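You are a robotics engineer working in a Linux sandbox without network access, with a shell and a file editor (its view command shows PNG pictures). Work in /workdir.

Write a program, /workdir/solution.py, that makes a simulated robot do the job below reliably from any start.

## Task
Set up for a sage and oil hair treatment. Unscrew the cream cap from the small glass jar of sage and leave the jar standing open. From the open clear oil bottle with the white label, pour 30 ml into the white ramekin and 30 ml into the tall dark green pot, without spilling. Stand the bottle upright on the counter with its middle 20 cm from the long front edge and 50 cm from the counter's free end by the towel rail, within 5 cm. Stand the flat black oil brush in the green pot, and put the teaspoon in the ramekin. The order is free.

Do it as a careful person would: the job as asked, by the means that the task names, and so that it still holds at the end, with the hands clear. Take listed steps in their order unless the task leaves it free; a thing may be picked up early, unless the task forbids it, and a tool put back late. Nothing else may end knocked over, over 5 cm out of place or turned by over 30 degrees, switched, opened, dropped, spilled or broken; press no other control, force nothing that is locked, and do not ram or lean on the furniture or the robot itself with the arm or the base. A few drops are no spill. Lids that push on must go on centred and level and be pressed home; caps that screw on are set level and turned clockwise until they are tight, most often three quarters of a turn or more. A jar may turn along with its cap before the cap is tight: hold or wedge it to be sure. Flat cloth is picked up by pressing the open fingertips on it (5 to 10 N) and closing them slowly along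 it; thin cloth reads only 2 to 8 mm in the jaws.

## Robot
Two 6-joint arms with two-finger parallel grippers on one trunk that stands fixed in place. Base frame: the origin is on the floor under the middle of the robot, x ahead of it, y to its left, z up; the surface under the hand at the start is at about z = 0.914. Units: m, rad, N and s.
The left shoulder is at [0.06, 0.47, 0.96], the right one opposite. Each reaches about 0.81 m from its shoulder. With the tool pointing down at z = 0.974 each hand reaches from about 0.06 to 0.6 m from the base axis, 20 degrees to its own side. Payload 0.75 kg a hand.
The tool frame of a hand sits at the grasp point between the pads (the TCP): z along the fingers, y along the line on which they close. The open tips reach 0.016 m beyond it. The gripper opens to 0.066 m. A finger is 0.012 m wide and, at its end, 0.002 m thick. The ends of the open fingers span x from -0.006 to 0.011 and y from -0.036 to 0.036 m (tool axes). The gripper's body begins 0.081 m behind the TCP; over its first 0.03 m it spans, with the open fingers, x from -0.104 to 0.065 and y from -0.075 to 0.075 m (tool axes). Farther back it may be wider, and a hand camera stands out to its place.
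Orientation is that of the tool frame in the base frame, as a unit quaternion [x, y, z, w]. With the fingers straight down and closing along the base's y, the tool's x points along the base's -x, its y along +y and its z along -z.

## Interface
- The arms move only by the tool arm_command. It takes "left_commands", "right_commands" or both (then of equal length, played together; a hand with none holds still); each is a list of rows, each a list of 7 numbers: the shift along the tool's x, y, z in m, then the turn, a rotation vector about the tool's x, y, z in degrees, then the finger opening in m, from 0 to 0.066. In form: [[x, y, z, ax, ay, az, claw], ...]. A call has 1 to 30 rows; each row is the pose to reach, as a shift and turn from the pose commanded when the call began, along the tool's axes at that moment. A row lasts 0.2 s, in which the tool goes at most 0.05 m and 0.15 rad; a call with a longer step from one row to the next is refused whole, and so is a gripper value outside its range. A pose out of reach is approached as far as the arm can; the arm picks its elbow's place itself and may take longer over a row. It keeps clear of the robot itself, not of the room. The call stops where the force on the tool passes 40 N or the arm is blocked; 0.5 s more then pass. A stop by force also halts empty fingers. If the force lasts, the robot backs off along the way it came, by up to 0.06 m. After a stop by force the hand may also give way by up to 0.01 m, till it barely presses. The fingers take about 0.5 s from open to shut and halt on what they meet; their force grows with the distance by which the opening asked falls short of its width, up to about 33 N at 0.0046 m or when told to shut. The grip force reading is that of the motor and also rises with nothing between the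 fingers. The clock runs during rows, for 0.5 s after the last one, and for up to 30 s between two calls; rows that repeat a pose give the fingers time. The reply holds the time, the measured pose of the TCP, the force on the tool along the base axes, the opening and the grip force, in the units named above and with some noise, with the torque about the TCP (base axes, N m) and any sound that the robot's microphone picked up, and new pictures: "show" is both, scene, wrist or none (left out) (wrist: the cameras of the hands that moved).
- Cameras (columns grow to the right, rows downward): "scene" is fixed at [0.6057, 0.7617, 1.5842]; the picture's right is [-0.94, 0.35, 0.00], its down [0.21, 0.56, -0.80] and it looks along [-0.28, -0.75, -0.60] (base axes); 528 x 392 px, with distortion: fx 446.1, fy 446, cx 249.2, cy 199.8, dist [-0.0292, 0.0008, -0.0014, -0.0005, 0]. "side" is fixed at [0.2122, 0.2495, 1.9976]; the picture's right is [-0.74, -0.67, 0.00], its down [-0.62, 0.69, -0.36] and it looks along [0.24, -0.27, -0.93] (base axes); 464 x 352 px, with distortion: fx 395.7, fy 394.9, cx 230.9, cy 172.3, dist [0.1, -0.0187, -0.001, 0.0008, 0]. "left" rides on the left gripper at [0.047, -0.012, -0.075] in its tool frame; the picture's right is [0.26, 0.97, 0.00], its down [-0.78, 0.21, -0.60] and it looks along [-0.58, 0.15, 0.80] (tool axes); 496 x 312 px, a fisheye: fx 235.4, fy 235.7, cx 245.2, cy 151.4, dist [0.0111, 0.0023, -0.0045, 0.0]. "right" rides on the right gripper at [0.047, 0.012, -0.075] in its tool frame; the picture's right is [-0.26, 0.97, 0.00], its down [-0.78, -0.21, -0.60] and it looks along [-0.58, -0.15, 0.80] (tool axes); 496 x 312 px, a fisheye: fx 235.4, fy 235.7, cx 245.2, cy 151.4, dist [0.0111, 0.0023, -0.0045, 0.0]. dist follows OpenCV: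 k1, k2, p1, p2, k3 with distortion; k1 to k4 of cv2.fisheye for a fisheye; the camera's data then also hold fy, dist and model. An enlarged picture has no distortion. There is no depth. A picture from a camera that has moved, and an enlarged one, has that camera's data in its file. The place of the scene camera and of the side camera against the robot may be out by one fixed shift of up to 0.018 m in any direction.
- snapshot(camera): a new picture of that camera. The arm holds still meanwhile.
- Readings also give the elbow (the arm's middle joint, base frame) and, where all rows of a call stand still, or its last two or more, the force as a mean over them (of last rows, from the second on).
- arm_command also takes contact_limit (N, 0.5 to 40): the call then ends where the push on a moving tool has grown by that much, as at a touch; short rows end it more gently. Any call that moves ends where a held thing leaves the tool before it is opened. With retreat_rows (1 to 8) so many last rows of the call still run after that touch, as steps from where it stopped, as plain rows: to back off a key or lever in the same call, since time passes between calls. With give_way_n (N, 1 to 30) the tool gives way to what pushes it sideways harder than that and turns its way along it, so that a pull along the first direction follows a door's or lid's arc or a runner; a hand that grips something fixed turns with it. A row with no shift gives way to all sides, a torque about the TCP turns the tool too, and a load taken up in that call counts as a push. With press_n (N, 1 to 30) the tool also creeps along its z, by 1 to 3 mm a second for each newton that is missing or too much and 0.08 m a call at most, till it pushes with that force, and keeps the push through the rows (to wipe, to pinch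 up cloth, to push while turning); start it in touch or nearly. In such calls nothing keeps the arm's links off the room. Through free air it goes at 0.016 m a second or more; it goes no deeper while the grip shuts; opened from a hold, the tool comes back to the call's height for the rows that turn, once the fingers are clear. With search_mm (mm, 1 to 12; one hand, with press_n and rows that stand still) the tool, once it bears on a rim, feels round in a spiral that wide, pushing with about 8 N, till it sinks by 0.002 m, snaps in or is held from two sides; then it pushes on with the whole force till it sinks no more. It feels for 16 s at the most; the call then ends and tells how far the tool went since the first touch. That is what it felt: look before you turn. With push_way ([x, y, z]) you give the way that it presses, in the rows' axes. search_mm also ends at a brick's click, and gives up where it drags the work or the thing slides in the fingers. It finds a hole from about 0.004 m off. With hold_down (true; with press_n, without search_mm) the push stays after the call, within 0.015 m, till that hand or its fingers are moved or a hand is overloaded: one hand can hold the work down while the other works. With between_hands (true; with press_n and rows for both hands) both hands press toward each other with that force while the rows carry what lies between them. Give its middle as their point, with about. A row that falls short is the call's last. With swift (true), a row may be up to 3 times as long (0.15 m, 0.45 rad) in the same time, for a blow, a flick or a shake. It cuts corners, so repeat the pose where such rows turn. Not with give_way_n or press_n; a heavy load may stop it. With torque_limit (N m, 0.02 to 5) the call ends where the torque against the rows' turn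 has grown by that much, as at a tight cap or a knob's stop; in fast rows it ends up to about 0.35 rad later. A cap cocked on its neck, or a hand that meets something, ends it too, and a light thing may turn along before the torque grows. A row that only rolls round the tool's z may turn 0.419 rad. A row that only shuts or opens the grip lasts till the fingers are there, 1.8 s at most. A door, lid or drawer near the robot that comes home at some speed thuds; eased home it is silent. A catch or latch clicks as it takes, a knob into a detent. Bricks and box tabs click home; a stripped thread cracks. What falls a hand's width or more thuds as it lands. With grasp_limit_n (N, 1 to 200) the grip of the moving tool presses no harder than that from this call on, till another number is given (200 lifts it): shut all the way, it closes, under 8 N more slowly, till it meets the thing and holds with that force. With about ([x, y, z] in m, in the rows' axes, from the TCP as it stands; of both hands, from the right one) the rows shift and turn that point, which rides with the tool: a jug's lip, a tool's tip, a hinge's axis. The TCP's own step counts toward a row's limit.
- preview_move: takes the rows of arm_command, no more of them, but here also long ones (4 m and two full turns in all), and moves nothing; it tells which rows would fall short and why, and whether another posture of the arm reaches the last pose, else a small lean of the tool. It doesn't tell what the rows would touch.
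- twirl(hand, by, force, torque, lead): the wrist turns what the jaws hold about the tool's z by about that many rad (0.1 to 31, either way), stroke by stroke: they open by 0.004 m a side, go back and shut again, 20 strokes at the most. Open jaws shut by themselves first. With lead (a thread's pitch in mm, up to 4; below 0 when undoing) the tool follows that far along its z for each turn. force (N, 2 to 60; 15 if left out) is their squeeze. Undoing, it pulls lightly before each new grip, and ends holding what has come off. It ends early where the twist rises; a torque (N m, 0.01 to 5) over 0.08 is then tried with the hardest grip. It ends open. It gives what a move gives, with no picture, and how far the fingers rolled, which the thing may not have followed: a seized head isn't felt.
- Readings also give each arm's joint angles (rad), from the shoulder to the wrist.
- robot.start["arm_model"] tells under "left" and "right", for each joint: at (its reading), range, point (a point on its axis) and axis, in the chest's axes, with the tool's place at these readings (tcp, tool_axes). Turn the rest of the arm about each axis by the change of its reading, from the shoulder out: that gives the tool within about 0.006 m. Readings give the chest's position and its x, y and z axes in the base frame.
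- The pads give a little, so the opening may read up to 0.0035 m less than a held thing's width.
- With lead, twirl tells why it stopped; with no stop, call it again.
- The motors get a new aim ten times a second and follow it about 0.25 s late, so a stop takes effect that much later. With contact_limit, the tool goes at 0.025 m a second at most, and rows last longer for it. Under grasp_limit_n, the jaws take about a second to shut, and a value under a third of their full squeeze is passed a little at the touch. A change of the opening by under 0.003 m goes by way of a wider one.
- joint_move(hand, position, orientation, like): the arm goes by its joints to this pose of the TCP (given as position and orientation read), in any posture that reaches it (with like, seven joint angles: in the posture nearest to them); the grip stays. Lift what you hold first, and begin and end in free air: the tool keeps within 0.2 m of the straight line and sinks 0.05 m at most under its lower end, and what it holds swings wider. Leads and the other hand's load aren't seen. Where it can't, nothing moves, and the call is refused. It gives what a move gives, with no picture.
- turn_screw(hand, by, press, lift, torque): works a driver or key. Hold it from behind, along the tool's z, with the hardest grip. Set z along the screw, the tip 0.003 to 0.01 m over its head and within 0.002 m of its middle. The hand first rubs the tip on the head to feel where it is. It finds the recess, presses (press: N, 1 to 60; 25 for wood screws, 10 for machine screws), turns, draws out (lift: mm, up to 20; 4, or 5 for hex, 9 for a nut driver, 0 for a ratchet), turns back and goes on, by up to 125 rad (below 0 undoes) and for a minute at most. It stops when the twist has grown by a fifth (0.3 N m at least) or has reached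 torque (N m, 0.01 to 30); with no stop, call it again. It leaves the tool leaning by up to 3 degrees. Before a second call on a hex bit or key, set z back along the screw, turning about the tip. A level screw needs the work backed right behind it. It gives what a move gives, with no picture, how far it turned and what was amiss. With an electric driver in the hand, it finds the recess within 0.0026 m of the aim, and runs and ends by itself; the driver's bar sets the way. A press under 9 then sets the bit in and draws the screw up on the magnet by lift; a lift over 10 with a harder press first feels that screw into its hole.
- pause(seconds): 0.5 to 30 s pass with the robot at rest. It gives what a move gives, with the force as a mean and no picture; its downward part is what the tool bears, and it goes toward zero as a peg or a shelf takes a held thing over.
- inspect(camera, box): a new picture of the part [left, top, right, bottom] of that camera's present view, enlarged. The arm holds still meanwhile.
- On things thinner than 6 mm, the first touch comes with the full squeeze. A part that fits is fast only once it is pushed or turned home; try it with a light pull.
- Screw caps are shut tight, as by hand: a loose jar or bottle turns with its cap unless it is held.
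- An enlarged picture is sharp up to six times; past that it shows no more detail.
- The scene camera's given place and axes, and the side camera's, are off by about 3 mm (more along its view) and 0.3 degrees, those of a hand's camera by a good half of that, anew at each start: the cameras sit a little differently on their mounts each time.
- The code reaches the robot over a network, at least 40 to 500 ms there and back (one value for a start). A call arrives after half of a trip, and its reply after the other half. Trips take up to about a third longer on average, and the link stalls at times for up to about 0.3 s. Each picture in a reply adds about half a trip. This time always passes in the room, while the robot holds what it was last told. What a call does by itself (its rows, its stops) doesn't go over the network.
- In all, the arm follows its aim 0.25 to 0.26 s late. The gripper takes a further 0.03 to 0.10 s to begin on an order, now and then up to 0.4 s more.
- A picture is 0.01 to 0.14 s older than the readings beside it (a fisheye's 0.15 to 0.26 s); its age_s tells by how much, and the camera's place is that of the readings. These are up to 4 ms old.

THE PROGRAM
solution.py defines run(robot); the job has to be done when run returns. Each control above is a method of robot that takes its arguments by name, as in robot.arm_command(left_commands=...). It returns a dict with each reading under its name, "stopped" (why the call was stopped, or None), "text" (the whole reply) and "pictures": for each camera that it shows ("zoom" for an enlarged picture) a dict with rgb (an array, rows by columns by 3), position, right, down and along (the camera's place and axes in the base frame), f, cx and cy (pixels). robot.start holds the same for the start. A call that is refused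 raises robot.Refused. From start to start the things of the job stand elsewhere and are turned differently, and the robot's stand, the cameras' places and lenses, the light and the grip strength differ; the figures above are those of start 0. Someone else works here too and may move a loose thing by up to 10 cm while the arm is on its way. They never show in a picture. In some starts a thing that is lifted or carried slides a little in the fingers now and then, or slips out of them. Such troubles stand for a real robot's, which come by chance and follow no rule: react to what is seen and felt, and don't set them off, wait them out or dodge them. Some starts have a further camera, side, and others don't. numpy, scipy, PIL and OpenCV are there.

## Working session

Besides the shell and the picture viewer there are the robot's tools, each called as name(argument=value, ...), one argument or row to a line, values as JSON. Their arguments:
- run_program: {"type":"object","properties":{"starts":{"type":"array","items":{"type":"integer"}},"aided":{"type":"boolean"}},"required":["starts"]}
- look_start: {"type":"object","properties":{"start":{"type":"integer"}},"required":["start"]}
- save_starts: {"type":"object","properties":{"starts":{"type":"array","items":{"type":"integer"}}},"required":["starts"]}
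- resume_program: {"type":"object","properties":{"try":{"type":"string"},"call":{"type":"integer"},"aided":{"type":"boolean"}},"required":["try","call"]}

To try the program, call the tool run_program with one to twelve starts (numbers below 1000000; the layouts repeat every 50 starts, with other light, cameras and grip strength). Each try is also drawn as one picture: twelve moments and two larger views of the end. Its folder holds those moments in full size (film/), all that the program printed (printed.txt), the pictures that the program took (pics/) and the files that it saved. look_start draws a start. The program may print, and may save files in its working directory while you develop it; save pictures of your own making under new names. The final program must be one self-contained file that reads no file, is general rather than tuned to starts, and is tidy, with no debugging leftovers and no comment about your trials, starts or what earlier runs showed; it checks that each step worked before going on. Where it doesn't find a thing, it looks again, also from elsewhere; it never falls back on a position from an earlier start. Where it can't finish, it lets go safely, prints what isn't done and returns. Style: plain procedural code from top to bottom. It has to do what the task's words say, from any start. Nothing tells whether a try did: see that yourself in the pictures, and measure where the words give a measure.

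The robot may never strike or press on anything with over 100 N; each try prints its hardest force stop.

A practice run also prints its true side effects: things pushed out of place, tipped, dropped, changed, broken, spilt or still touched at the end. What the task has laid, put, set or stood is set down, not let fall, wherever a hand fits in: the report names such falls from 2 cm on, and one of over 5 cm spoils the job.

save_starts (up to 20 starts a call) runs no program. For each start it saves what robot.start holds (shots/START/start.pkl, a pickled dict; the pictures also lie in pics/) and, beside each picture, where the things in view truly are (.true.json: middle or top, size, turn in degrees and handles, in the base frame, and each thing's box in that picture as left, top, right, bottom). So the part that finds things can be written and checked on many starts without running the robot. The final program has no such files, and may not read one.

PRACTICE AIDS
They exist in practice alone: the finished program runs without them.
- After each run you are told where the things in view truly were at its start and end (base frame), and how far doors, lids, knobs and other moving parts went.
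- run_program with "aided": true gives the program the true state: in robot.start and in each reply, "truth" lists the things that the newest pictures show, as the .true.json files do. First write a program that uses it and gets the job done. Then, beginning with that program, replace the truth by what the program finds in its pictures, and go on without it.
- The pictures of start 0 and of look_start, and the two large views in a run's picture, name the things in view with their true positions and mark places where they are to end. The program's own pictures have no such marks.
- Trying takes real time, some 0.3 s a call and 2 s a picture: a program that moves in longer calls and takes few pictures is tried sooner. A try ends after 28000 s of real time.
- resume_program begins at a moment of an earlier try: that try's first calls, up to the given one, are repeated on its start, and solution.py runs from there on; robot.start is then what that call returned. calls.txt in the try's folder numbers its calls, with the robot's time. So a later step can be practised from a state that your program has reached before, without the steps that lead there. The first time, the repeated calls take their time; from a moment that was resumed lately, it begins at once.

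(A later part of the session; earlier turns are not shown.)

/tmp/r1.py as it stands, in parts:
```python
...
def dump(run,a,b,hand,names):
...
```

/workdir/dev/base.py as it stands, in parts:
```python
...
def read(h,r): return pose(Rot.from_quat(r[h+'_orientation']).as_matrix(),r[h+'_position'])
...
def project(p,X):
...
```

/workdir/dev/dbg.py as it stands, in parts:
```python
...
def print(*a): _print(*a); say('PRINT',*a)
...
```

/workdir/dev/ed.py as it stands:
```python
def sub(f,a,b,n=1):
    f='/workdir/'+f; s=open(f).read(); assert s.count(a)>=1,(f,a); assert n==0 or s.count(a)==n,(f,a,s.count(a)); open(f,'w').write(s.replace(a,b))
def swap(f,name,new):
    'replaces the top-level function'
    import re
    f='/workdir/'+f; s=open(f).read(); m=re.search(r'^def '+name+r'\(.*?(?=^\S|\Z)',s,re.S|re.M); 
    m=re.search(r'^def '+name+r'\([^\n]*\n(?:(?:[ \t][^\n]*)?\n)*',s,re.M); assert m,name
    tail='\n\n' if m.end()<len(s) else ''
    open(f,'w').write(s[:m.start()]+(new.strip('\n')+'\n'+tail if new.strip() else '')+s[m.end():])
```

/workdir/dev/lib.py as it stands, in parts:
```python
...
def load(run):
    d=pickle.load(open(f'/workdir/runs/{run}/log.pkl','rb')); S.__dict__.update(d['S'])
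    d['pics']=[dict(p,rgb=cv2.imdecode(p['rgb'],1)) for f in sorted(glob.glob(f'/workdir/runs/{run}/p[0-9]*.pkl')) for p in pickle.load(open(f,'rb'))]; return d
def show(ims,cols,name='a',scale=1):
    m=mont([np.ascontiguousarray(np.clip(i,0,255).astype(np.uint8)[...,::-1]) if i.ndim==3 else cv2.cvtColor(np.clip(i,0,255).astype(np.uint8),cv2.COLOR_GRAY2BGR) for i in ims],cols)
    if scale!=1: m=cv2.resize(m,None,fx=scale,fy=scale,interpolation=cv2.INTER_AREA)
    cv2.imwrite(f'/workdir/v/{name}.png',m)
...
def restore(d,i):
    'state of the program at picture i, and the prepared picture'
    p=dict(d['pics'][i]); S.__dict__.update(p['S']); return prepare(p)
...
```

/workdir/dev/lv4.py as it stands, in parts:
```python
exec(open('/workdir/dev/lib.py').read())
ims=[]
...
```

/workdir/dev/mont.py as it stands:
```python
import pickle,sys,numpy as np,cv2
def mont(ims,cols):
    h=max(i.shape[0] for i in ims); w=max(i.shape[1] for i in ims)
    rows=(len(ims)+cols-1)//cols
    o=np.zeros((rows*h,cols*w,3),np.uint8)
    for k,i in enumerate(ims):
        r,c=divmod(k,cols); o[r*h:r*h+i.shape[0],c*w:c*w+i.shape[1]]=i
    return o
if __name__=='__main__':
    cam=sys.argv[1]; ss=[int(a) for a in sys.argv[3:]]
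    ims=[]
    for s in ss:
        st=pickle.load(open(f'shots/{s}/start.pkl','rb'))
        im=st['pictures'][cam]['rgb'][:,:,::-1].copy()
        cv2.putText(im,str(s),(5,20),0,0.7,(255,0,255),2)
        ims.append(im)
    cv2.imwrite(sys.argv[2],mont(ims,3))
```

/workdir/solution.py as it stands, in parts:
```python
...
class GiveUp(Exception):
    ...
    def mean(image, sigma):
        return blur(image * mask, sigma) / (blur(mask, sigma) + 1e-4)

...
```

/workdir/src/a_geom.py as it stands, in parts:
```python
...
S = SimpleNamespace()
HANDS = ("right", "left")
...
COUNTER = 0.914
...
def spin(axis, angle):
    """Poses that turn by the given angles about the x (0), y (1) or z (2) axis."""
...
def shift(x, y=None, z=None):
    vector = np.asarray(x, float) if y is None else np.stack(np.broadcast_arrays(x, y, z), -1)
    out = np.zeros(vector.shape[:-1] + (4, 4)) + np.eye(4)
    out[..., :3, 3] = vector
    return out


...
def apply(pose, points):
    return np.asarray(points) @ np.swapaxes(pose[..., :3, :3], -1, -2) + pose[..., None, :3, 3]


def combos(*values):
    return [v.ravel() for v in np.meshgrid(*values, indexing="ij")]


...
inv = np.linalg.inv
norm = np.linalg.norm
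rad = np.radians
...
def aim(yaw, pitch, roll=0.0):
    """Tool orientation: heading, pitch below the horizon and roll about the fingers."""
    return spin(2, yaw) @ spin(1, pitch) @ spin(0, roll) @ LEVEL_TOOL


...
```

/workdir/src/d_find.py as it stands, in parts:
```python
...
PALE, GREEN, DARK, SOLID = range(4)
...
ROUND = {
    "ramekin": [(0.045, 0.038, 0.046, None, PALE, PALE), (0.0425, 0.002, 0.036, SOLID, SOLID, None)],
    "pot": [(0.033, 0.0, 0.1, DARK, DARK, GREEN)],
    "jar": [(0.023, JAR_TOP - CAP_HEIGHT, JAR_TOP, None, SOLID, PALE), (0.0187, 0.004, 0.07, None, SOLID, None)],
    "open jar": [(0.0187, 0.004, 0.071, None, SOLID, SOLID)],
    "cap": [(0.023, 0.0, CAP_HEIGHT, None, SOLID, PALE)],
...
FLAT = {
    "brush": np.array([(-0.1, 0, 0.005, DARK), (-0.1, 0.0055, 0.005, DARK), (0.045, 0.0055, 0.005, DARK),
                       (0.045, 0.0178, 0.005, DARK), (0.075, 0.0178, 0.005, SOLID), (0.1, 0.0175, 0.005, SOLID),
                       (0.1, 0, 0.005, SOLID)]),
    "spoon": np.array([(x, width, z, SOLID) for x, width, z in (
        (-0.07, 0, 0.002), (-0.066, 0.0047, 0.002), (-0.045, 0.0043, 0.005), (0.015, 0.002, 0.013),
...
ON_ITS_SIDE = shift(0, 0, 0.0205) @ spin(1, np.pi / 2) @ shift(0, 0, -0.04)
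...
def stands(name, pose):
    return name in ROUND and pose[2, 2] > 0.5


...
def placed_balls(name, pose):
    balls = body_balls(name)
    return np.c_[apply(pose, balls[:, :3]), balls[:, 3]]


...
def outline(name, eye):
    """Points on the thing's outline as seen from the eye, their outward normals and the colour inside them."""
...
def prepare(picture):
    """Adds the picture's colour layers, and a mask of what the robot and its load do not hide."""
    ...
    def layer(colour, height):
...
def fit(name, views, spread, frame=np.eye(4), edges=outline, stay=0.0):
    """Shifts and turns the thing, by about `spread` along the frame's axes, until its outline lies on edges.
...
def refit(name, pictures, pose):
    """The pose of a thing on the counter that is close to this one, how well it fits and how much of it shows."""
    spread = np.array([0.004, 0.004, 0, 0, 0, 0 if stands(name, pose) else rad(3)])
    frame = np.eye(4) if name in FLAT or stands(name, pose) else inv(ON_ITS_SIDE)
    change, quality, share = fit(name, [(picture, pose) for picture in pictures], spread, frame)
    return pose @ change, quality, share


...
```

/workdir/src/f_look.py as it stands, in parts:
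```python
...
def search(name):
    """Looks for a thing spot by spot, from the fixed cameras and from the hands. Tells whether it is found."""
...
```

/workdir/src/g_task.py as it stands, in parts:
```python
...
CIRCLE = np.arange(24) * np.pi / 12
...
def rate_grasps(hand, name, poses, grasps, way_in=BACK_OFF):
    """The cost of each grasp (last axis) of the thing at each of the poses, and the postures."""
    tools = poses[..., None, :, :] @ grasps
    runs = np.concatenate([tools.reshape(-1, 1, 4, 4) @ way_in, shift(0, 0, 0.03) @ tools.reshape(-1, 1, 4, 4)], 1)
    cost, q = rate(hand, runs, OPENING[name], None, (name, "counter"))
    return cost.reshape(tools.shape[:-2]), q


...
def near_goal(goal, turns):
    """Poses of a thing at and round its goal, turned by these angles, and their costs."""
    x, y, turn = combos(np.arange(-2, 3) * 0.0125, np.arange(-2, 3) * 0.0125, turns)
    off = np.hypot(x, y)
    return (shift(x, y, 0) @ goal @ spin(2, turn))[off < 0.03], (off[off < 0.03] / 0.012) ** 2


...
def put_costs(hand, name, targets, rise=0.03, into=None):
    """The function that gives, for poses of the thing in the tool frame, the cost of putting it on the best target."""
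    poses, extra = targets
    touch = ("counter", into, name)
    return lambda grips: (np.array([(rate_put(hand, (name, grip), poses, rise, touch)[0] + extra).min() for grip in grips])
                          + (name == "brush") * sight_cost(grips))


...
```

```bash
cd /workdir && cat > /tmp/s6.py <<'E'
exec(open('/workdir/dev/lib.py').read())
d=load('024_start398'); p=restore(d,150)
S.place['open jar']=pose=shift(.469,-.136,COUNTER)@spin(2,np.arctan2(1,.05))@shift(-.007,0,0)@ON_ITS_SIDE
print({k:v[:3,3] for k,v in S.place.items()},S.origin['jar'][:3,3])
z,pitch,roll=combos([.02,.035,.05,.065],rad([-30,-15,0,10,22,35,45]),[0,np.pi])
G=shift(0,0,z)@aim(0*z,pitch,roll)@shift(0,0,-.003)
targets=near_goal(S.origin['jar'],CIRCLE)
for hand in HANDS:
    c=rate_grasps(hand,'open jar',pose,G)[0]
    for k in np.nonzero(np.isfinite(c))[0]:
        print(hand,z[k],np.degrees([pitch[k],roll[k]]).round(),c[k].round(1),put_costs(hand,'open jar',targets)(inv(G[k:k+1])))
E
python3 /tmp/s6.py
```

```text
{'pot': array([0.5421, 0.1715, 0.914 ]), 'ramekin': array([0.5708, 0.0519, 0.914 ]), 'brush': array([0.3984, 0.2469, 0.914 ]), 'bottle': array([ 0.5385, -0.1137,  0.914 ]), 'spoon': array([0.6001, 0.0381, 0.9483]), 'cap': array([ 0.4366, -0.1802,  0.914 ]), 'open jar': array([ 0.4667, -0.1829,  0.9345])} [ 0.4944 -0.2545  0.914 ]
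right 0.035 [-30.   0.] 5.2 [inf]
right 0.035 [-30. 180.] 4.4 [inf]
```

```bash
cd /workdir && cp -r src dev/src_bak10 && cat src/[a-y]_*.py > /tmp/now.py && diff /tmp/now.py runs/024_start398/solution.py | head -80; grep -h "fit open jar" runs/02[1-4]*/trace.txt | grep -v "^$" | awk '{for(i=1;i<=NF;i++) if($i ~ /^d\[/){print $(i-2), $(i-1); break}}' | sort -n | awk '{printf "%s/%s ", $1,$2}' | cut -c1-1500
```

```text
734d733
<     "fallen jar": np.array([(x, width, 0.02, SOLID) for x, width in ((-0.036, 0), (-0.036, 0.02), (0.036, 0.02), (0.036, 0))]),
736d734
< ON_ITS_SIDE = shift(0, 0, 0.0205) @ spin(1, np.pi / 2) @ shift(0, 0, -0.04)
743,746d740
< def stands(name, pose):
<     return name in ROUND and pose[2, 2] > 0.5
< 
< 
770c764
<     if stands(name, pose):
---
>     if name in ROUND:
772,773c766
<     return [(x, y, radius, z - COUNTER + (min(radius, 0.006) if name in FLAT else radius))
<             for x, y, z, radius in placed_balls(name, pose)]
---
>     return [(x, y, radius, z - COUNTER + min(radius, 0.006)) for x, y, z, radius in placed_balls(name, pose)]
899,900c892
<         stations = FLAT[name]
<         image = layer(SOLID, stations[:, 2].mean())
---
>         image, stations = layer(SOLID, 0.006), FLAT[name]
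973,975c965,966
<     spread = np.array([0.004, 0.004, 0, 0, 0, 0 if stands(name, pose) else rad(3)])
<     frame = np.eye(4) if name in FLAT or stands(name, pose) else inv(ON_ITS_SIDE)
<     change, quality, share = fit(name, [(picture, pose) for picture in pictures], spread, frame)
---
>     spread = np.array([0.004, 0.004, 0, 0, 0, rad(3) * (name in FLAT)])
>     change, quality, share = fit(name, [(picture, pose) for picture in pictures], spread)
1290c1281
<     if stands(name, pose) and stands(name, known):
---
>     if name in ROUND:
2033a2025,2123
> 
> 
> # ======== debugging layer (not part of the final program)
> import pickle, time as _time, sys as _sys, copy as _copy, os as _os
> LOG=[]; TXT=[]; PICS=[]; TRUTH={}; CKPT={}
> TN={'jar':'sage jar','open jar':'sage jar','bottle':'coconut oil bottle','ramekin':'oil dish','pot':'brush pot','brush':'oil brush','spoon':'teaspoon','cap':'spice jar lid'}
> def say(*a):
>     TXT.append(f"[{len(LOG)} p{len(PICS)-1} t{S.reply['clock']:.0f}] "+' '.join(np.array2string(x,precision=4,suppress_small=True,max_line_width=200) if isinstance(x,np.ndarray) else (f'{x:.3g}' if isinstance(x,(float,np.floating)) else str(x)) for x in a))
> _print=print
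> def print(*a): _print(*a); say('PRINT',*a)
> _call=call
> def call(control,**arguments):
>     t0=_time.time(); r=_call(control,**arguments)
>     LOG.append(dict(control=control,args=arguments,r={k:v for k,v in r.items() if k!='pictures'},wall=_time.time()-t0))
>     if control not in('snapshot','inspect'):
>         ex=[l for l in r['text'].split('\n') if l.strip() and not l.startswith(('left_','right_','chest','clock','stops so far')) and 'allow' not in l]
>         if ex: say('REPLY',control,' | '.join(ex)[:400])
>     if r.get('truth'): TRUTH.update({t['name']:t for t in r['truth']})
>     return r
> def state(): return _copy.deepcopy({k:v for k,v in vars(S).items() if k not in('robot','map','fixed','sightings','reply','troubles')})
> def bare(p): return {k:v for k,v in p.items() if k not in('colours','plain','even','free')}
> def keep(p):
>     if p is not None:
>         p['n']=len(LOG); p['i']=len(PICS); p['S']=dict(state(),reply={k:v for k,v in S.reply.items() if k not in('pictures','truth','text','arm_model')}); p['truth']=dict(TRUTH)
>         f=_sys._getframe(2); p['why']=[]
>         while f and f.f_code.co_name!='run': p['why'].append(f.f_code.co_name); f=f.f_back
>         PICS.append(p)
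>         if len(PICS)>24:
>             PICS[-24]=bare(PICS[-24])
>     return p
> _hp=hand_picture; _reg=register; _fp=fixed_picture
> def hand_picture(hand): return keep(_hp(hand))
> def fixed_picture(camera,points=None): return keep(_fp(camera,points))
> def register(picture,search=False):
>     a=picture['pose']; m=_reg(picture,search); j=untwist(inv(a)@picture['pose'])
>     say('  reg',picture.get('camera'),round(m[0],2),int(m[1]),(j[:3]*1000).round(1),np.degrees(j[3:]).round(1)); return m
> def off(name,pose):
>     t=TRUTH.get(TN[name])
>     if not t: return ''
>     c=apply(pose,[[0,0,{'brush':.004,'spoon':.007,'jar':.047}.get(name,HEIGHT.get(name,0)/2)]])[0]
>     return f"true{((c-t['centre'])*1000).round().astype(int).tolist()} yaw{np.degrees(wrap(np.arctan2(pose[1,0],pose[0,0])-rad(t['yaw']))):.0f} tilt{np.degrees(np.arccos(np.clip(pose[2,2],-1,1))):.0f}/{t.get('tilt')}"
> def wrapped(name,after):
>     f=globals()[name]
>     def g(*a,**k):
>         before=state(); r=f(*a,**k); after(before,r,*a,**k); return r
0/0 0.054/0.818 0.065/0.773 0.0707/1 0.0879/1 0.0883/1 0.0887/0.885 0.107/0.721 0.121/0.756 0.125/0.867 0.129/0.837 0.132/0.884 0.132/0.953 0.144/0.61 0.148/0.951 0.149/0.829 0.149/0.907 0.149/0.953 0.15/1 0.153/0.829 0.154/1 0.155/0.805 0.159/1 0.16/1 0.162/1 0.164/0.791 0.164/1 0.165/0.884 0.168/1 0.17/1 0.172/1 0.175/0.955 0.181/0.756 0.181/0.795 0.181/0.976 0.182/0.93 0.183/1 0.187/0.976 0.194/0.756 0.196/0.791 0.197/1 0.2/0.884 0.204/0.907 0.21/0.756 0.213/0.628 0.216/0.951 0.217/1 0.222/0.953 0.227/0.744 0.227/0.837 0.23/1 0.236/0.763 0.243/0.867 0.244/1 0.244/1 0.26/1 0.261/1 0.262/1 0.262/1 0.263/1 0.263/1 0.265/0.93 0.266/1 0.267/0.86 0.268/0.615 0.268/0.707 0.268/1 0.268/1 0.269/0.763 0.269/1 0.27/1 0.27/1 0.271/1 0.28/1 0.283/0.902 0.288/0.721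 0.29/0.537 0.291/0.744 0.292/0.837 0.299/1 0.302/0.756 0.304/0.8 0.307/1 0.309/0.86 0.312/0.692 0.312/1 0.318/0.86 0.323/1 0.324/0.78 0.324/1 0.325/1 0.328/1 0.335/1 0.343/1 0.345/1 0.35/0.667 0.351/0.667 0.355/1 0.357/1 0.358/1 0.358/1 0.36/1 0.362/1 0.363/0.78 0.365/1 0.367/0.867 0.367/1 0.397/1 0.399/1 0.404/0.784 0.408/1 0.414/1 0.416/1 0.419/1 0.42/1 0.421/1 0.422/1 0.426/1 0.427/1 0.428/1 0.429/1 0.441/1 0.444/1 0.446/1 0.452/1 0.455/1 0.458/1 0.46/1 0.46/1 0.46/1 0.461/1 0.468/0.737 0.471/1 0.474/1 0.474/1 0.474/1 0.475/0.842 0.475/1 0.476/1 0.477/1 0.479/1 0.483/1 0.484/1 0.484/1 0.485/1 0.485/1 0.485/1 0.485/1 0.485/1 0.488/1 0.489/1 0.489/1 0.492/1 0.493/0.907 0.494/1 0.498/1 0.5/1 0.502/1 0.504/1 0.504/1 0.51/1 0.5
```

```bash
cd /workdir && python3 - <<'E'
exec(open('/workdir/dev/ed.py').read())
sub('src/d_find.py','''    "fallen jar": np.array([(x, width, 0.02, SOLID) for x, width in ((-0.036, 0), (-0.036, 0.02), (0.036, 0.02), (0.036, 0))]),\n''','')
sub('src/d_find.py','''ON_ITS_SIDE = shift(0, 0, 0.0205) @ spin(1, np.pi / 2) @ shift(0, 0, -0.04)\n''','')
swap('src/d_find.py','stands','')
sub('src/d_find.py','    if stands(name, pose):\n','    if name in ROUND:\n')
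sub('src/d_find.py','''    return [(x, y, radius, z - COUNTER + (min(radius, 0.006) if name in FLAT else radius))
            for x, y, z, radius in placed_balls(name, pose)]''','''    return [(x, y, radius, z - COUNTER + min(radius, 0.006)) for x, y, z, radius in placed_balls(name, pose)]''')
sub('src/d_find.py','''        stations = FLAT[name]
        image = layer(SOLID, stations[:, 2].mean())''','''        image, stations = layer(SOLID, 0.006), FLAT[name]''')
sub('src/d_find.py','''    spread = np.array([0.004, 0.004, 0, 0, 0, 0 if stands(name, pose) else rad(3)])
    frame = np.eye(4) if name in FLAT or stands(name, pose) else inv(ON_ITS_SIDE)
    change, quality, share = fit(name, [(picture, pose) for picture in pictures], spread, frame)''','''    spread = np.array([0.004, 0.004, 0, 0, 0, rad(3) * (name in FLAT)])
    change, quality, share = fit(name, [(picture, pose) for picture in pictures], spread)''')
sub('src/f_look.py','    if stands(name, pose) and stands(name, known):','    if name in ROUND:')
E
cat src/[a-y]_*.py > /tmp/now.py && diff /tmp/now.py runs/024_start398/solution.py | head -5
for r in runs/02[1-4]*; do echo $r $(grep -B1 -E "(look_at|check_place) open jar" $r/trace.txt | grep "fit open jar" | awk '{for(i=1;i<=NF;i++) if($i ~ /^d\[/){printf "%.2f ", $(i-2); break}}' | cut -c1-80) $(grep -c "side" <(grep "survey \[" $r/trace.txt)); done
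```

```text
2024a2025,2123
> 
> 
> # ======== debugging layer (not part of the final program)
> import pickle, time as _time, sys as _sys, copy as _copy, os as _os
runs/021_start291 0.76 0.30 0.14 0.64 0.65 1
runs/021_start292 0.74 0.16 0.29 0.61 0.61 1
runs/021_start294 0.74 0.62 0.36 0.36 1
runs/021_start295 0.72 0.22 0.75 0.75 1
runs/021_start296 0.68 0.07 0.05 0.73 0.73 1
runs/021_start297 0.72 0.60 0.52 0.48 0.49 0
runs/021_start299 0.68 0.20 0.23 0.61 0.62 1
runs/022_start354 0.44 0.13 0.11 0.58 0.58 0
runs/022_start355 0.15 0.22 0.29 0.56 0.56 0
runs/022_start357 0.69 0.53 0.53 0.45 0.47 0
runs/022_start358 0.71 0.30 0.30 0.42 0.40 1
runs/022_start359 0.71 0.40 0.35 0.77 0.77 1
runs/022_start366 0.69 0.19 0.36 0.46 0.45 0
runs/022_start367 0.71 0.59 0.47 0.41 0.40 1
runs/023_start368 0.72 0.15 0.12 0.27 0.27 1
runs/023_start369 0.71 0.15 0.22 0.68 0.69 1
runs/023_start370 0.72 0.20 0.29 0.24 0.24 1
runs/023_start371 0.72 0.56 0.15 0.66 0.67 1
runs/023_start372 0.69 0.31 0.32 0.48 0.49 0
runs/023_start373 0.73 0.15 0.32 0.72 0.73 1
runs/023_start374 0.70 0.35 0.47 0.71 0.71 1
runs/024_start375 0.70 0.62 0.09 0.65 0.64 1
runs/024_start376 0.74 0.12 0.37 0.66 0.67 1
runs/024_start377 0.71 0.28 0.15 0.62 0.63 1
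runs/024_start378 0.71 0.54 0.46 0.53 0.41 0
runs/024_start383 0.74 0.59 0.27 0.47 0.48 0
runs/024_start389 0.73 0.58 0.17 0.72 0.72 1
runs/024_start393 0.68 0.18 0.27 0.69 0.69 1
runs/024_start398 0.72 0.58 0.54 0.49 0.36 0.37 0.36 0.36 0.36 1
```

```bash
cd /workdir && for r in 024_start378 022_start354 023_start370; do echo $r; grep -E "open jar|=====.*jar" runs/$r/trace.txt | cut -c1-150 | head -40; done
```

```text
024_start378
[295 p87 t450] ===== unscrew the jar's cap
[382 p106 t588] ===== put the jar back
[383 p107 t588]    fit open jar [107] 0.709 1 d[0.5, 0.6, 0.0] r[0.0, 0.0, 0.0]
[383 p107 t588] check_place open jar d[0.5, 0.6, 0.0] r[0.0, 0.0, -0.0] true[5, -8, 0] yaw-177 tilt0/0
[388 p111 t594]    fit open jar [111, 110] 0.532 1 d[1.1, -0.6, 0.0] r[0.0, 0.0, 0.0]
[388 p111 t594]    fit open jar [111, 110] 0.535 1 d[1.4, 3.7, 0.0] r[0.0, 0.0, 0.0]
[388 p111 t594] check_place open jar d[1.1, -0.6, 0.0] r[0.0, 0.0, -0.0] true[6, -7, 0] yaw-177 tilt0/0
[388 p111 t594] look_at open jar right d[1.1, -0.6, 0.0] r[0.0, 0.0, -0.0] true[6, -7, 0] yaw-177 tilt0/0
[392 p113 t599]    fit open jar [113, 112] 0.46 1 d[0.1, 0.1, 0.0] r[0.0, 0.0, 0.0]
[392 p113 t599]    fit open jar [113, 112] 0.461 1 d[1.4, 4.0, 0.0] r[0.0, 0.0, 0.0]
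[392 p113 t599] check_place open jar d[-0.0, -0.0, 0.0] r[0.0, 0.0, -0.0] true[6, -7, 0] yaw-177 tilt0/0
[392 p113 t599] look_at open jar right d[-0.0, -0.0, 0.0] r[0.0, 0.0, -0.0] true[6, -7, 0] yaw-177 tilt0/0
[398 p114 t608] in_hand right open jar d[0.0, 0.0, 0.0] r[0.0, -0.0, 0.0] gap 0.0402 true[6, -8, -3] yaw-178 tilt1/2
[402 p116 t614] in_hand right open jar d[0.0, 0.0, 0.0] r[0.0, -0.0, 0.0] gap 0.0398 true[6, -11, -3] yaw178 tilt1/2
[415 p119 t628]    fit open jar [119] 0.526 1 d[1.7, -1.2, 0.0] r[0.0, 0.0, 0.0]
[415 p119 t628]    fit open jar [119] 0.532 1 d[3.6, 1.2, 0.0] r[0.0, 0.0, 0.0]
[415 p119 t628] check_place open jar d[1.7, -1.2, 0.0] r[0.0, 0.0, 0.0] true[8, -13, 0] yaw176 tilt0/0
[417 p121 t628]    fit open jar [121] 0.57 1 d[2.3, 0.0, 0.0] r[0.0, 0.0, 0.0]
[417 p121 t628]    fit open jar [121] 0.419 1 d[2.3, 5.1, 0.0] r[0.0, 0.0, 0.0]
[438 p126 t657]    fit open jar [126] 0.575 1 d[2.3, 0.1, 0.0] r[0.0, 0.0, 0.0]
[438 p126 t657]    fit open jar [126] 0.42 1 d[2.6, 3.3, 0.0] r[0.0, 0.0, 0.0]
[455 p134 t682] ===== unscrew the jar's cap
[456 p135 t682] ===== put the jar back
[457 p136 t682]    fit open jar [136] 0.572 1 d[-0.9, -1.8, 0.0] r[0.0, 0.0, 0.0]
[457 p136 t682]    fit open jar [136] 0.572 1 d[2.3, 0.0, 0.0] r[0.0, 0.0, 0.0]
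[457 p136 t682]    fit open jar [136] 0.414 1 d[2.3, 4.2, 0.0] r[0.0, 0.0, 0.0]
[457 p136 t682] check_place open jar d[-0.9, -1.8, 0.0] r[0.0, 0.0, 0.0] true[7, -15, 0] yaw176 tilt0/0
022_start354
[282 p89 t570] ===== unscrew the jar's cap
[361 p110 t704]    fit open jar [110] 0.2 0.884 d[-15.0, -2.4, 0.0] r[0.0, 0.0, 0.0]
[361 p110 t704]    fit open jar [110] 0.204 0.907 d[7.4, -8.3, 0.0] r[0.0, 0.0, 0.0]
[361 p110 t704]    fit open jar [110] 0.132 0.953 d[-8.3, 0.1, 0.0] r[0.0, 0.0, 0.0]
[365 p113 t709]    fit open jar [113] 0.165 0.884 d[8.6, -2.2, 0.0] r[0.0, 0.0, 0.0]
[365 p113 t709]    fit open jar [113] 0.562 1 d[-1.3, 5.1, 0.0] r[0.0, 0.0, 0.0]
[365 p113 t709]    fit open jar [113] 0.132 0.884 d[-0.3, 1.1, 0.0] r[0.0, 0.0, 0.0]
[378 p114 t734] ===== put the jar back
[379 p115 t734]    fit open jar [115] 0.548 1 d[-2.8, -0.3, 0.0] r[0.0, 0.0, 0.0]
[379 p115 t734]    fit open jar [115] 0.181 0.976 d[4.7, -4.4, 0.0] r[0.0, 0.0, 0.0]
[379 p115 t734]    fit open jar [115] 0.596 1 d[-3.6, 7.6, 0.0] r[0.0, 0.0, 0.0]
[379 p115 t734]    fit open jar [115] 0.444 1 d[13.6, -6.7, 0.0] r[0.0, 0.0, 0.0]
[379 p115 t734] check_place open jar d[-2.8, -0.3, 0.0] r[0.0, 0.0, 0.0] true[-1, -5, 0] yaw144 tilt0/0
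[382 p118 t734]    fit open jar [118] 0.187 0.976 d[4.4, -5.0, 0.0] r[0.0, 0.0, 0.0]
[382 p118 t734]    fit open jar [118] 0.602 1 d[-3.7, 8.1, 0.0] r[0.0, 0.0, 0.0]
[385 p120 t744]    fit open jar [120, 119] 0.537 1 d[0.0, 0.0, 0.0] r[0.0, 0.0, 0.0]
[385 p120 t744]    fit open jar [120, 119] 0.52 1 d[-2.2, -1.8, 0.0] r[0.0, 0.0, 0.0]
[385 p120 t744]    fit open jar [120, 119] 0.129 0.837 d[-8.3, 0.2, 0.0] r[0.0, 0.0, 0.0]
[385 p120 t744] check_place open jar d[0.0, 0.0, 0.0] r[0.0, 0.0, 0.0] true[-1, -5, 0] yaw144 tilt0/0
[385 p120 t744] look_at open jar right d[0.0, 0.0, 0.0] r[0.0, 0.0, 0.0] true[-1, -5, 0] yaw144 tilt0/0
[391 p122 t753]    fit open jar [122, 121] 0.516 1 d[1.9, 0.2, 0.0] r[0.0, 0.0, 0.0]
[391 p122 t753]    fit open jar [122, 121] 0.498 1 d[-2.1, 1.0, 0.0] r[0.0, 0.0, 0.0]
[391 p122 t753]    fit open jar [122, 121] 0.227 0.837 d[-12.9, 4.6, 0.0] r[0.0, 0.0, 0.0]
[391 p122 t753]    fit open jar [122, 121] 0.107 0.721 d[-6.4, 0.7, 0.0] r[0.0, 0.0, 0.0]
[391 p122 t753] check_place open jar d[1.9, 0.2, 0.0] r[0.0, 0.0, 0.0] true[1, -4, 0] yaw144 tilt0/0
[391 p122 t753] look_at open jar right d[1.9, 0.2, 0.0] r[0.0, 0.0, 0.0] true[1, -4, 0] yaw144 tilt0/0
[398 p123 t764] in_hand right open jar d[0.0, -0.0, 0.0] r[0.0, -0.0, -0.0] gap 0.0399 true[0, -6, -2] yaw143 tilt0/1
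[403 p126 t771] in_hand right open jar d[0.0, -0.0, 0.0] r[0.0, -0.0, -0.0] gap 0.0398 true[0, -6, -1] yaw143 tilt0/1
[416 p129 t789]    fit open jar [129] 0.587 0.977 d[-0.4, -4.8, 0.0] r[0.0, 0.0, 0.0]
[416 p129 t789]    fit open jar [129] 0.582 0.978 d[0.5, -0.3, 0.0] r[0.0, 0.0, 0.0]
[416 p129 t789] check_place open jar d[-0.4, -4.8, 0.0] r[0.0, 0.0, 0.0] true[0, -10, 0] yaw143 tilt0/0
[419 p132 t789]    fit open jar [132] 0.584 0.978 d[0.7, -0.1, 0.0] r[0.0, 0.0, 0.0]
[437 p138 t820]    fit open jar [138] 0.587 0.978 d[0.7, -0.2, 0.0] r[0.0, 0.0, 0.0]
[454 p145 t853] ===== unscrew the jar's cap
[455 p146 t853] ===== put the jar back
[456 p147 t853]    fit open jar [147] 0.585 0.978 d[0.1, 0.2, 0.0] r[0.0, 0.0, 0.0]
[456 p147 t853]    fit open jar [147] 0.585 0.978 d[0.7, -0.2, 0.0] r[0.0, 0.0, 0.0]
[456 p147 t853] check_place open jar d[0.1, 0.2, 0.0] r[0.0, 0.0, 0.0] true[0, -10, 0] yaw143 tilt0/0
023_start370
[179 p74 t279] ===== unscrew the jar's cap
[275 p99 t413] ===== put the jar back
[277 p101 t413]    fit open jar [100, 101] 0.723 1 d[1.0, 0.9, 0.0] r[0.0, 0.0, 0.0]
[277 p101 t413] check_place open jar d[1.0, 0.9, 0.0] r[0.0, 0.0, 0.0] true[2, 2, 0] yaw13 tilt0/0
[283 p106 t420]    fit open jar [105, 106, 104] 0.617 1 d[1.5, -0.4, 0.0] r[0.0, 0.0, 0.0]
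[283 p106 t420]    fit open jar [105, 106, 104] 0.616 1 d[0.7, 3.2, 0.0] r[0.0, 0.0, 0.0]
[283 p106 t420]    fit open jar [105, 106, 104] 0.196 0.791 d[-4.7, 5.1, 0.0] r[0.0, 0.0, 0.0]
[283 p106 t420] check_place open jar d[1.5, -0.4, 0.0] r[0.0, 0.0, 0.0] true[4, 2, 0] yaw13 tilt0/0
[283 p106 t420] look_at open jar right d[1.5, -0.4, 0.0] r[0.0, 0.0, 0.0] true[4, 2, 0] yaw13 tilt0/0
[294 p109 t429]    fit open jar [108, 109, 107] 0.543 1 d[0.0, 0.0, 0.0] r[0.0, 0.0, 0.0]
[294 p109 t429]    fit open jar [108, 109, 107] 0.544 1 d[-3.7, -3.2, 0.0] r[0.0, 0.0, 0.0]
[294 p109 t429]    fit open jar [108, 109, 107] 0.292 0.837 d[-7.5, 10.4, 0.0] r[0.0, 0.0, 0.0]
[294 p109 t429]    fit open jar [108, 109, 107] 0.288 0.721 d[-6.9, 5.2, 0.0] r[0.0, 0.0, 0.0]
[294 p109 t429] check_place open jar d[0.0, 0.0, 0.0] r[0.0, 0.0, 0.0] true[4, 2, 0] yaw13 tilt0/0
[294 p109 t429] look_at open jar right d[0.0, 0.0, 0.0] r[0.0, 0.0, 0.0] true[4, 2, 0] yaw13 tilt0/0
[302 p110 t439] in_hand right open jar d[0.0, -0.0, 0.0] r[0.0, -0.0, 0.0] gap 0.0395 true[4, 2, -1] yaw13 tilt0/1
[306 p113 t443] in_hand right open jar d[0.0, -0.0, 0.0] r[0.0, -0.0, 0.0] gap 0.0395 true[5, 3, -2] yaw13 tilt1/1
[325 p117 t461]    fit open jar [116, 117] 0.647 1 d[-3.6, -3.5, 0.0] r[0.0, 0.0, 0.0]
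[325 p117 t461]    fit open jar [116, 117] 0.649 1 d[-1.0, 2.0, 0.0] r[0.0, 0.0, 0.0]
[325 p117 t461]    fit open jar [116, 117] 0.244 1 d[1.0, -2.4, 0.0] r[0.0, 0.0, 0.0]
[325 p117 t461] check_place open jar d[-3.6, -3.5, 0.0] r[0.0, 0.0, 0.0] true[3, -1, 0] yaw13 tilt0/0
[367 p135 t514] ===== unscrew the jar's cap
[369 p137 t514] ===== put the jar back
[371 p139 t514]    fit open jar [138, 139] 0.642 1 d[0.2, 0.2, 0.0] r[0.0, 0.0, 0.0]
[371 p139 t514]    fit open jar [138, 139] 0.643 1 d[-0.8, 2.2, 0.0] r[0.0, 0.0, 0.0]
[371 p139 t514]    fit open jar [138, 139] 0.244 1 d[1.1, -2.3, 0.0] r[0.0, 0.0, 0.0]
[371 p139 t514] check_place open jar d[0.2, 0.2, 0.0] r[0.0, 0.0, 0.0] true[3, -1, 0] yaw13 tilt0/0
```

```bash
cd /workdir && cat > /tmp/s7.py <<'E'
exec(open('/workdir/dev/lib.py').read())
import re
out=[]
for run in sorted(glob.glob('/workdir/runs/02[1-4]*')):
    if '398' in run: continue
    d=load(os.path.basename(run)); groups={}
    for l in open(run+'/trace.txt'):
        m=re.search(r'fit open jar \[([\d, ]+)\]',l)
        if m: groups[tuple(map(int,m.group(1).split(',')))]=1
    for g in groups:
        P=[d['pics'][i] for i in g]; t=P[-1]['truth']['sage jar']
        out.append((os.path.basename(run),[{k:v for k,v in p.items() if k not in('truth','why')} for p in P],t))
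pickle.dump(out,open('/tmp/oj.pkl','wb')); print(len(out))
E
python3 /tmp/s7.py
cat > /tmp/s8.py <<'E'
exec(open('/workdir/dev/lib.py').read())
O=pickle.load(open('/tmp/oj.pkl','rb')); ims=[]
for run,P,t in O[::11][:12]:
    for p in P[-2:]:
        pose=shift(*t['centre'][:2],COUNTER); c=project(p,apply(pose,[(0,0,.05)]))[0]
        s=p['f']*.07/norm(p['pose'][:3,3]-pose[:3,3]); k=150/s
        M=np.array([[k,0,150-k*c[0]],[0,k,150-k*c[1]]]); im=cv2.warpAffine(p['rgb'],M,(300,300),flags=cv2.INTER_CUBIC)
        eye=apply(inv(pose),[p['pose'][:3,3]])[0]
        for u in project(p,apply(pose,outline('open jar',eye)[0])): cv2.circle(im,tuple(int(v) for v in (M@np.r_[u,1]).round()),1,(255,0,255),-1)
        cv2.putText(im,run[-3:]+p['camera'],(3,14),0,.5,(255,255,255)); ims.append(im)
show(ims[:20],5)
E
python3 /tmp/s8.py
```

```text
155
```

View /workdir/v/a.png

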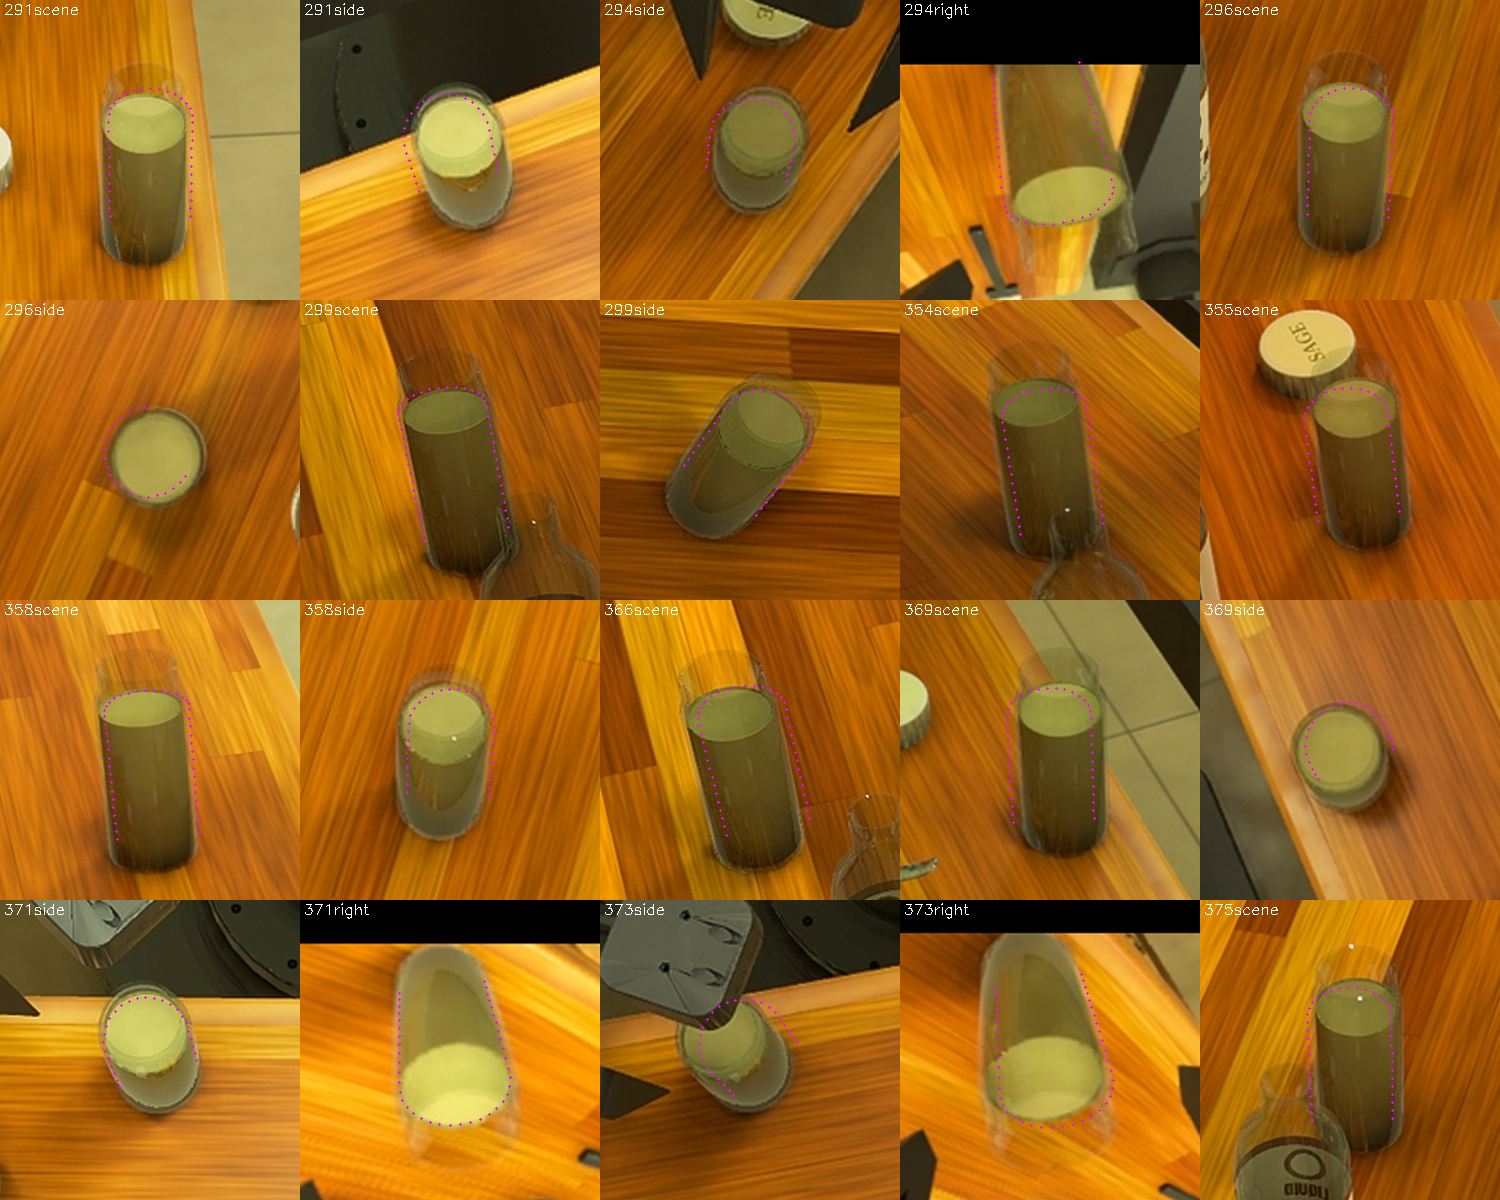

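```bash
cd /workdir && cat > /tmp/s9.py <<'E'
exec(open('/workdir/dev/lib.py').read())
from multiprocessing import Pool
O=pickle.load(open('/tmp/oj.pkl','rb'))
V={'old':[(0.0187, 0.004, 0.071, None, SOLID, SOLID)],
'foot':[(0.0187, 0.003, 0.071, SOLID, SOLID, SOLID)],
'wide':[(0.02, 0.002, 0.071, SOLID, SOLID, SOLID)],
'disc':[(0.0187, 0.0705, 0.071, SOLID, SOLID, SOLID),(0.02, 0.002, 0.066, SOLID, SOLID, None)],
'disc187':[(0.0187, 0.0705, 0.071, SOLID, SOLID, SOLID),(0.0187, 0.002, 0.066, SOLID, SOLID, None)],
'disc195':[(0.0183, 0.0695, 0.07, SOLID, SOLID, SOLID),(0.0195, 0.002, 0.066, SOLID, SOLID, None)],
'disc205':[(0.0183, 0.0705, 0.071, SOLID, SOLID, SOLID),(0.0205, 0.002, 0.066, SOLID, SOLID, None)],
}
def one(o):
    run,P,t=o; Q=[]
    for p in P: S.__dict__.update(p['S']); Q.append(prepare(dict(p)))
    if 'open jar' not in S.place: return None
    out=[]
    for v in V.values():
        ROUND['open jar']=v
        pose,q,sh=refit('open jar',Q,shift(*t['centre'][:2],COUNTER)@shift(.003,-.003,0))
        out.append((q,*(pose[:2,3]-t['centre'][:2])*1e3))
    return '+'.join(p['camera'][:2].replace('le','ha').replace('ri','ha') for p in P),out
cv2.setNumThreads(1)
R=[r for r in Pool(os.cpu_count()).map(one,O) if r]
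for kind in sorted({r[0] for r in R}):
    A=np.array([r[1] for r in R if r[0]==kind]); print(kind,len(A))
    for k,n in enumerate(V): e=norm(A[:,k,1:],axis=1); print('   %-8s q min %.2f p10 %.2f med %.2f | err med %.1f p90 %.1f max %.1f'%(n,A[:,k,0].min(),*np.percentile(A[:,k,0],[10,50]),*np.percentile(e,[50,90,100])),A[:,k,1:].mean(0).round(1))
E
time OMP_NUM_THREADS=1 python3 /tmp/s9.py
```

```text
sc 41
   old      q min 0.51 p10 0.54 med 0.57 | err med 6.0 p90 10.4 max 16.4 [-0.1 -5.4]
   foot     q min 0.43 p10 0.45 med 0.51 | err med 5.2 p90 8.7 max 10.7 [-0.  -3.6]
   wide     q min 0.55 p10 0.57 med 0.60 | err med 5.0 p90 8.8 max 15.1 [ 0.2 -3.8]
   disc     q min 0.53 p10 0.58 med 0.61 | err med 6.9 p90 10.2 max 15.7 [-0.2 -5.6]
   disc187  q min 0.45 p10 0.51 med 0.54 | err med 6.9 p90 9.7 max 15.6 [-0.3 -5.6]
   disc195  q min 0.50 p10 0.56 med 0.58 | err med 7.2 p90 11.5 max 16.8 [-0.1 -6.4]
   disc205  q min 0.55 p10 0.59 med 0.62 | err med 6.9 p90 9.8 max 15.5 [-0.3 -5.4]
sc+ha 16
   old      q min 0.46 p10 0.48 med 0.52 | err med 4.2 p90 7.4 max 9.9 [ 0.5 -1.8]
   foot     q min 0.46 p10 0.50 med 0.54 | err med 4.0 p90 7.5 max 8.6 [ 0.3 -1.9]
   wide     q min 0.57 p10 0.61 med 0.65 | err med 4.2 p90 7.0 max 9.3 [ 0.5 -1.2]
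   disc     q min 0.46 p10 0.48 med 0.52 | err med 4.0 p90 8.1 max 9.2 [ 0.9 -0.8]
   disc187  q min 0.44 p10 0.45 med 0.48 | err med 4.3 p90 8.5 max 9.7 [ 0.6 -2.1]
   disc195  q min 0.43 p10 0.46 med 0.49 | err med 4.1 p90 9.0 max 10.0 [ 1.1 -1. ]
   disc205  q min 0.43 p10 0.45 med 0.53 | err med 3.9 p90 7.9 max 9.2 [ 0.5 -0.8]
sc+si 60
   old      q min 0.57 p10 0.62 med 0.69 | err med 4.2 p90 7.8 max 11.6 [-1.3 -1.5]
   foot     q min 0.52 p10 0.56 med 0.64 | err med 4.3 p90 7.8 max 11.5 [-1.3 -1. ]
   wide     q min 0.63 p10 0.66 med 0.69 | err med 3.9 p90 8.3 max 11.3 [-0.9 -1.1]
   disc     q min 0.57 p10 0.64 med 0.68 | err med 4.2 p90 8.5 max 10.8 [-0.8 -1.8]
   disc187  q min 0.51 p10 0.56 med 0.64 | err med 4.0 p90 8.8 max 12.0 [-1.4 -1.9]
   disc195  q min 0.52 p10 0.57 med 0.65 | err med 4.2 p90 9.2 max 10.8 [-0.9 -2.2]
   disc205  q min 0.57 p10 0.62 med 0.68 | err med 4.1 p90 8.5 max 10.9 [-1.  -1.7]
sc+si+ha 38
   old      q min 0.50 p10 0.53 med 0.58 | err med 4.1 p90 8.3 max 11.1 [-0.9 -0.8]
   foot     q min 0.52 p10 0.53 med 0.56 | err med 4.2 p90 8.3 max 11.1 [-1.2 -1.1]
   wide     q min 0.62 p10 0.63 med 0.66 | err med 4.1 p90 7.6 max 11.1 [-1.  -0.8]
   disc     q min 0.52 p10 0.54 med 0.58 | err med 3.7 p90 8.0 max 10.9 [-1.  -0.9]
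   disc187  q min 0.48 p10 0.50 med 0.53 | err med 3.6 p90 8.2 max 10.8 [-1.2 -1.1]
   disc195  q min 0.48 p10 0.51 med 0.55 | err med 3.8 p90 8.3 max 9.9 [-0.9 -1.2]
   disc205  q min 0.48 p10 0.52 med 0.58 | err med 4.2 p90 8.2 max 10.9 [-1.2 -0.8]
real	0m22.605s
user	0m42.422s
sys	0m0.333s
```

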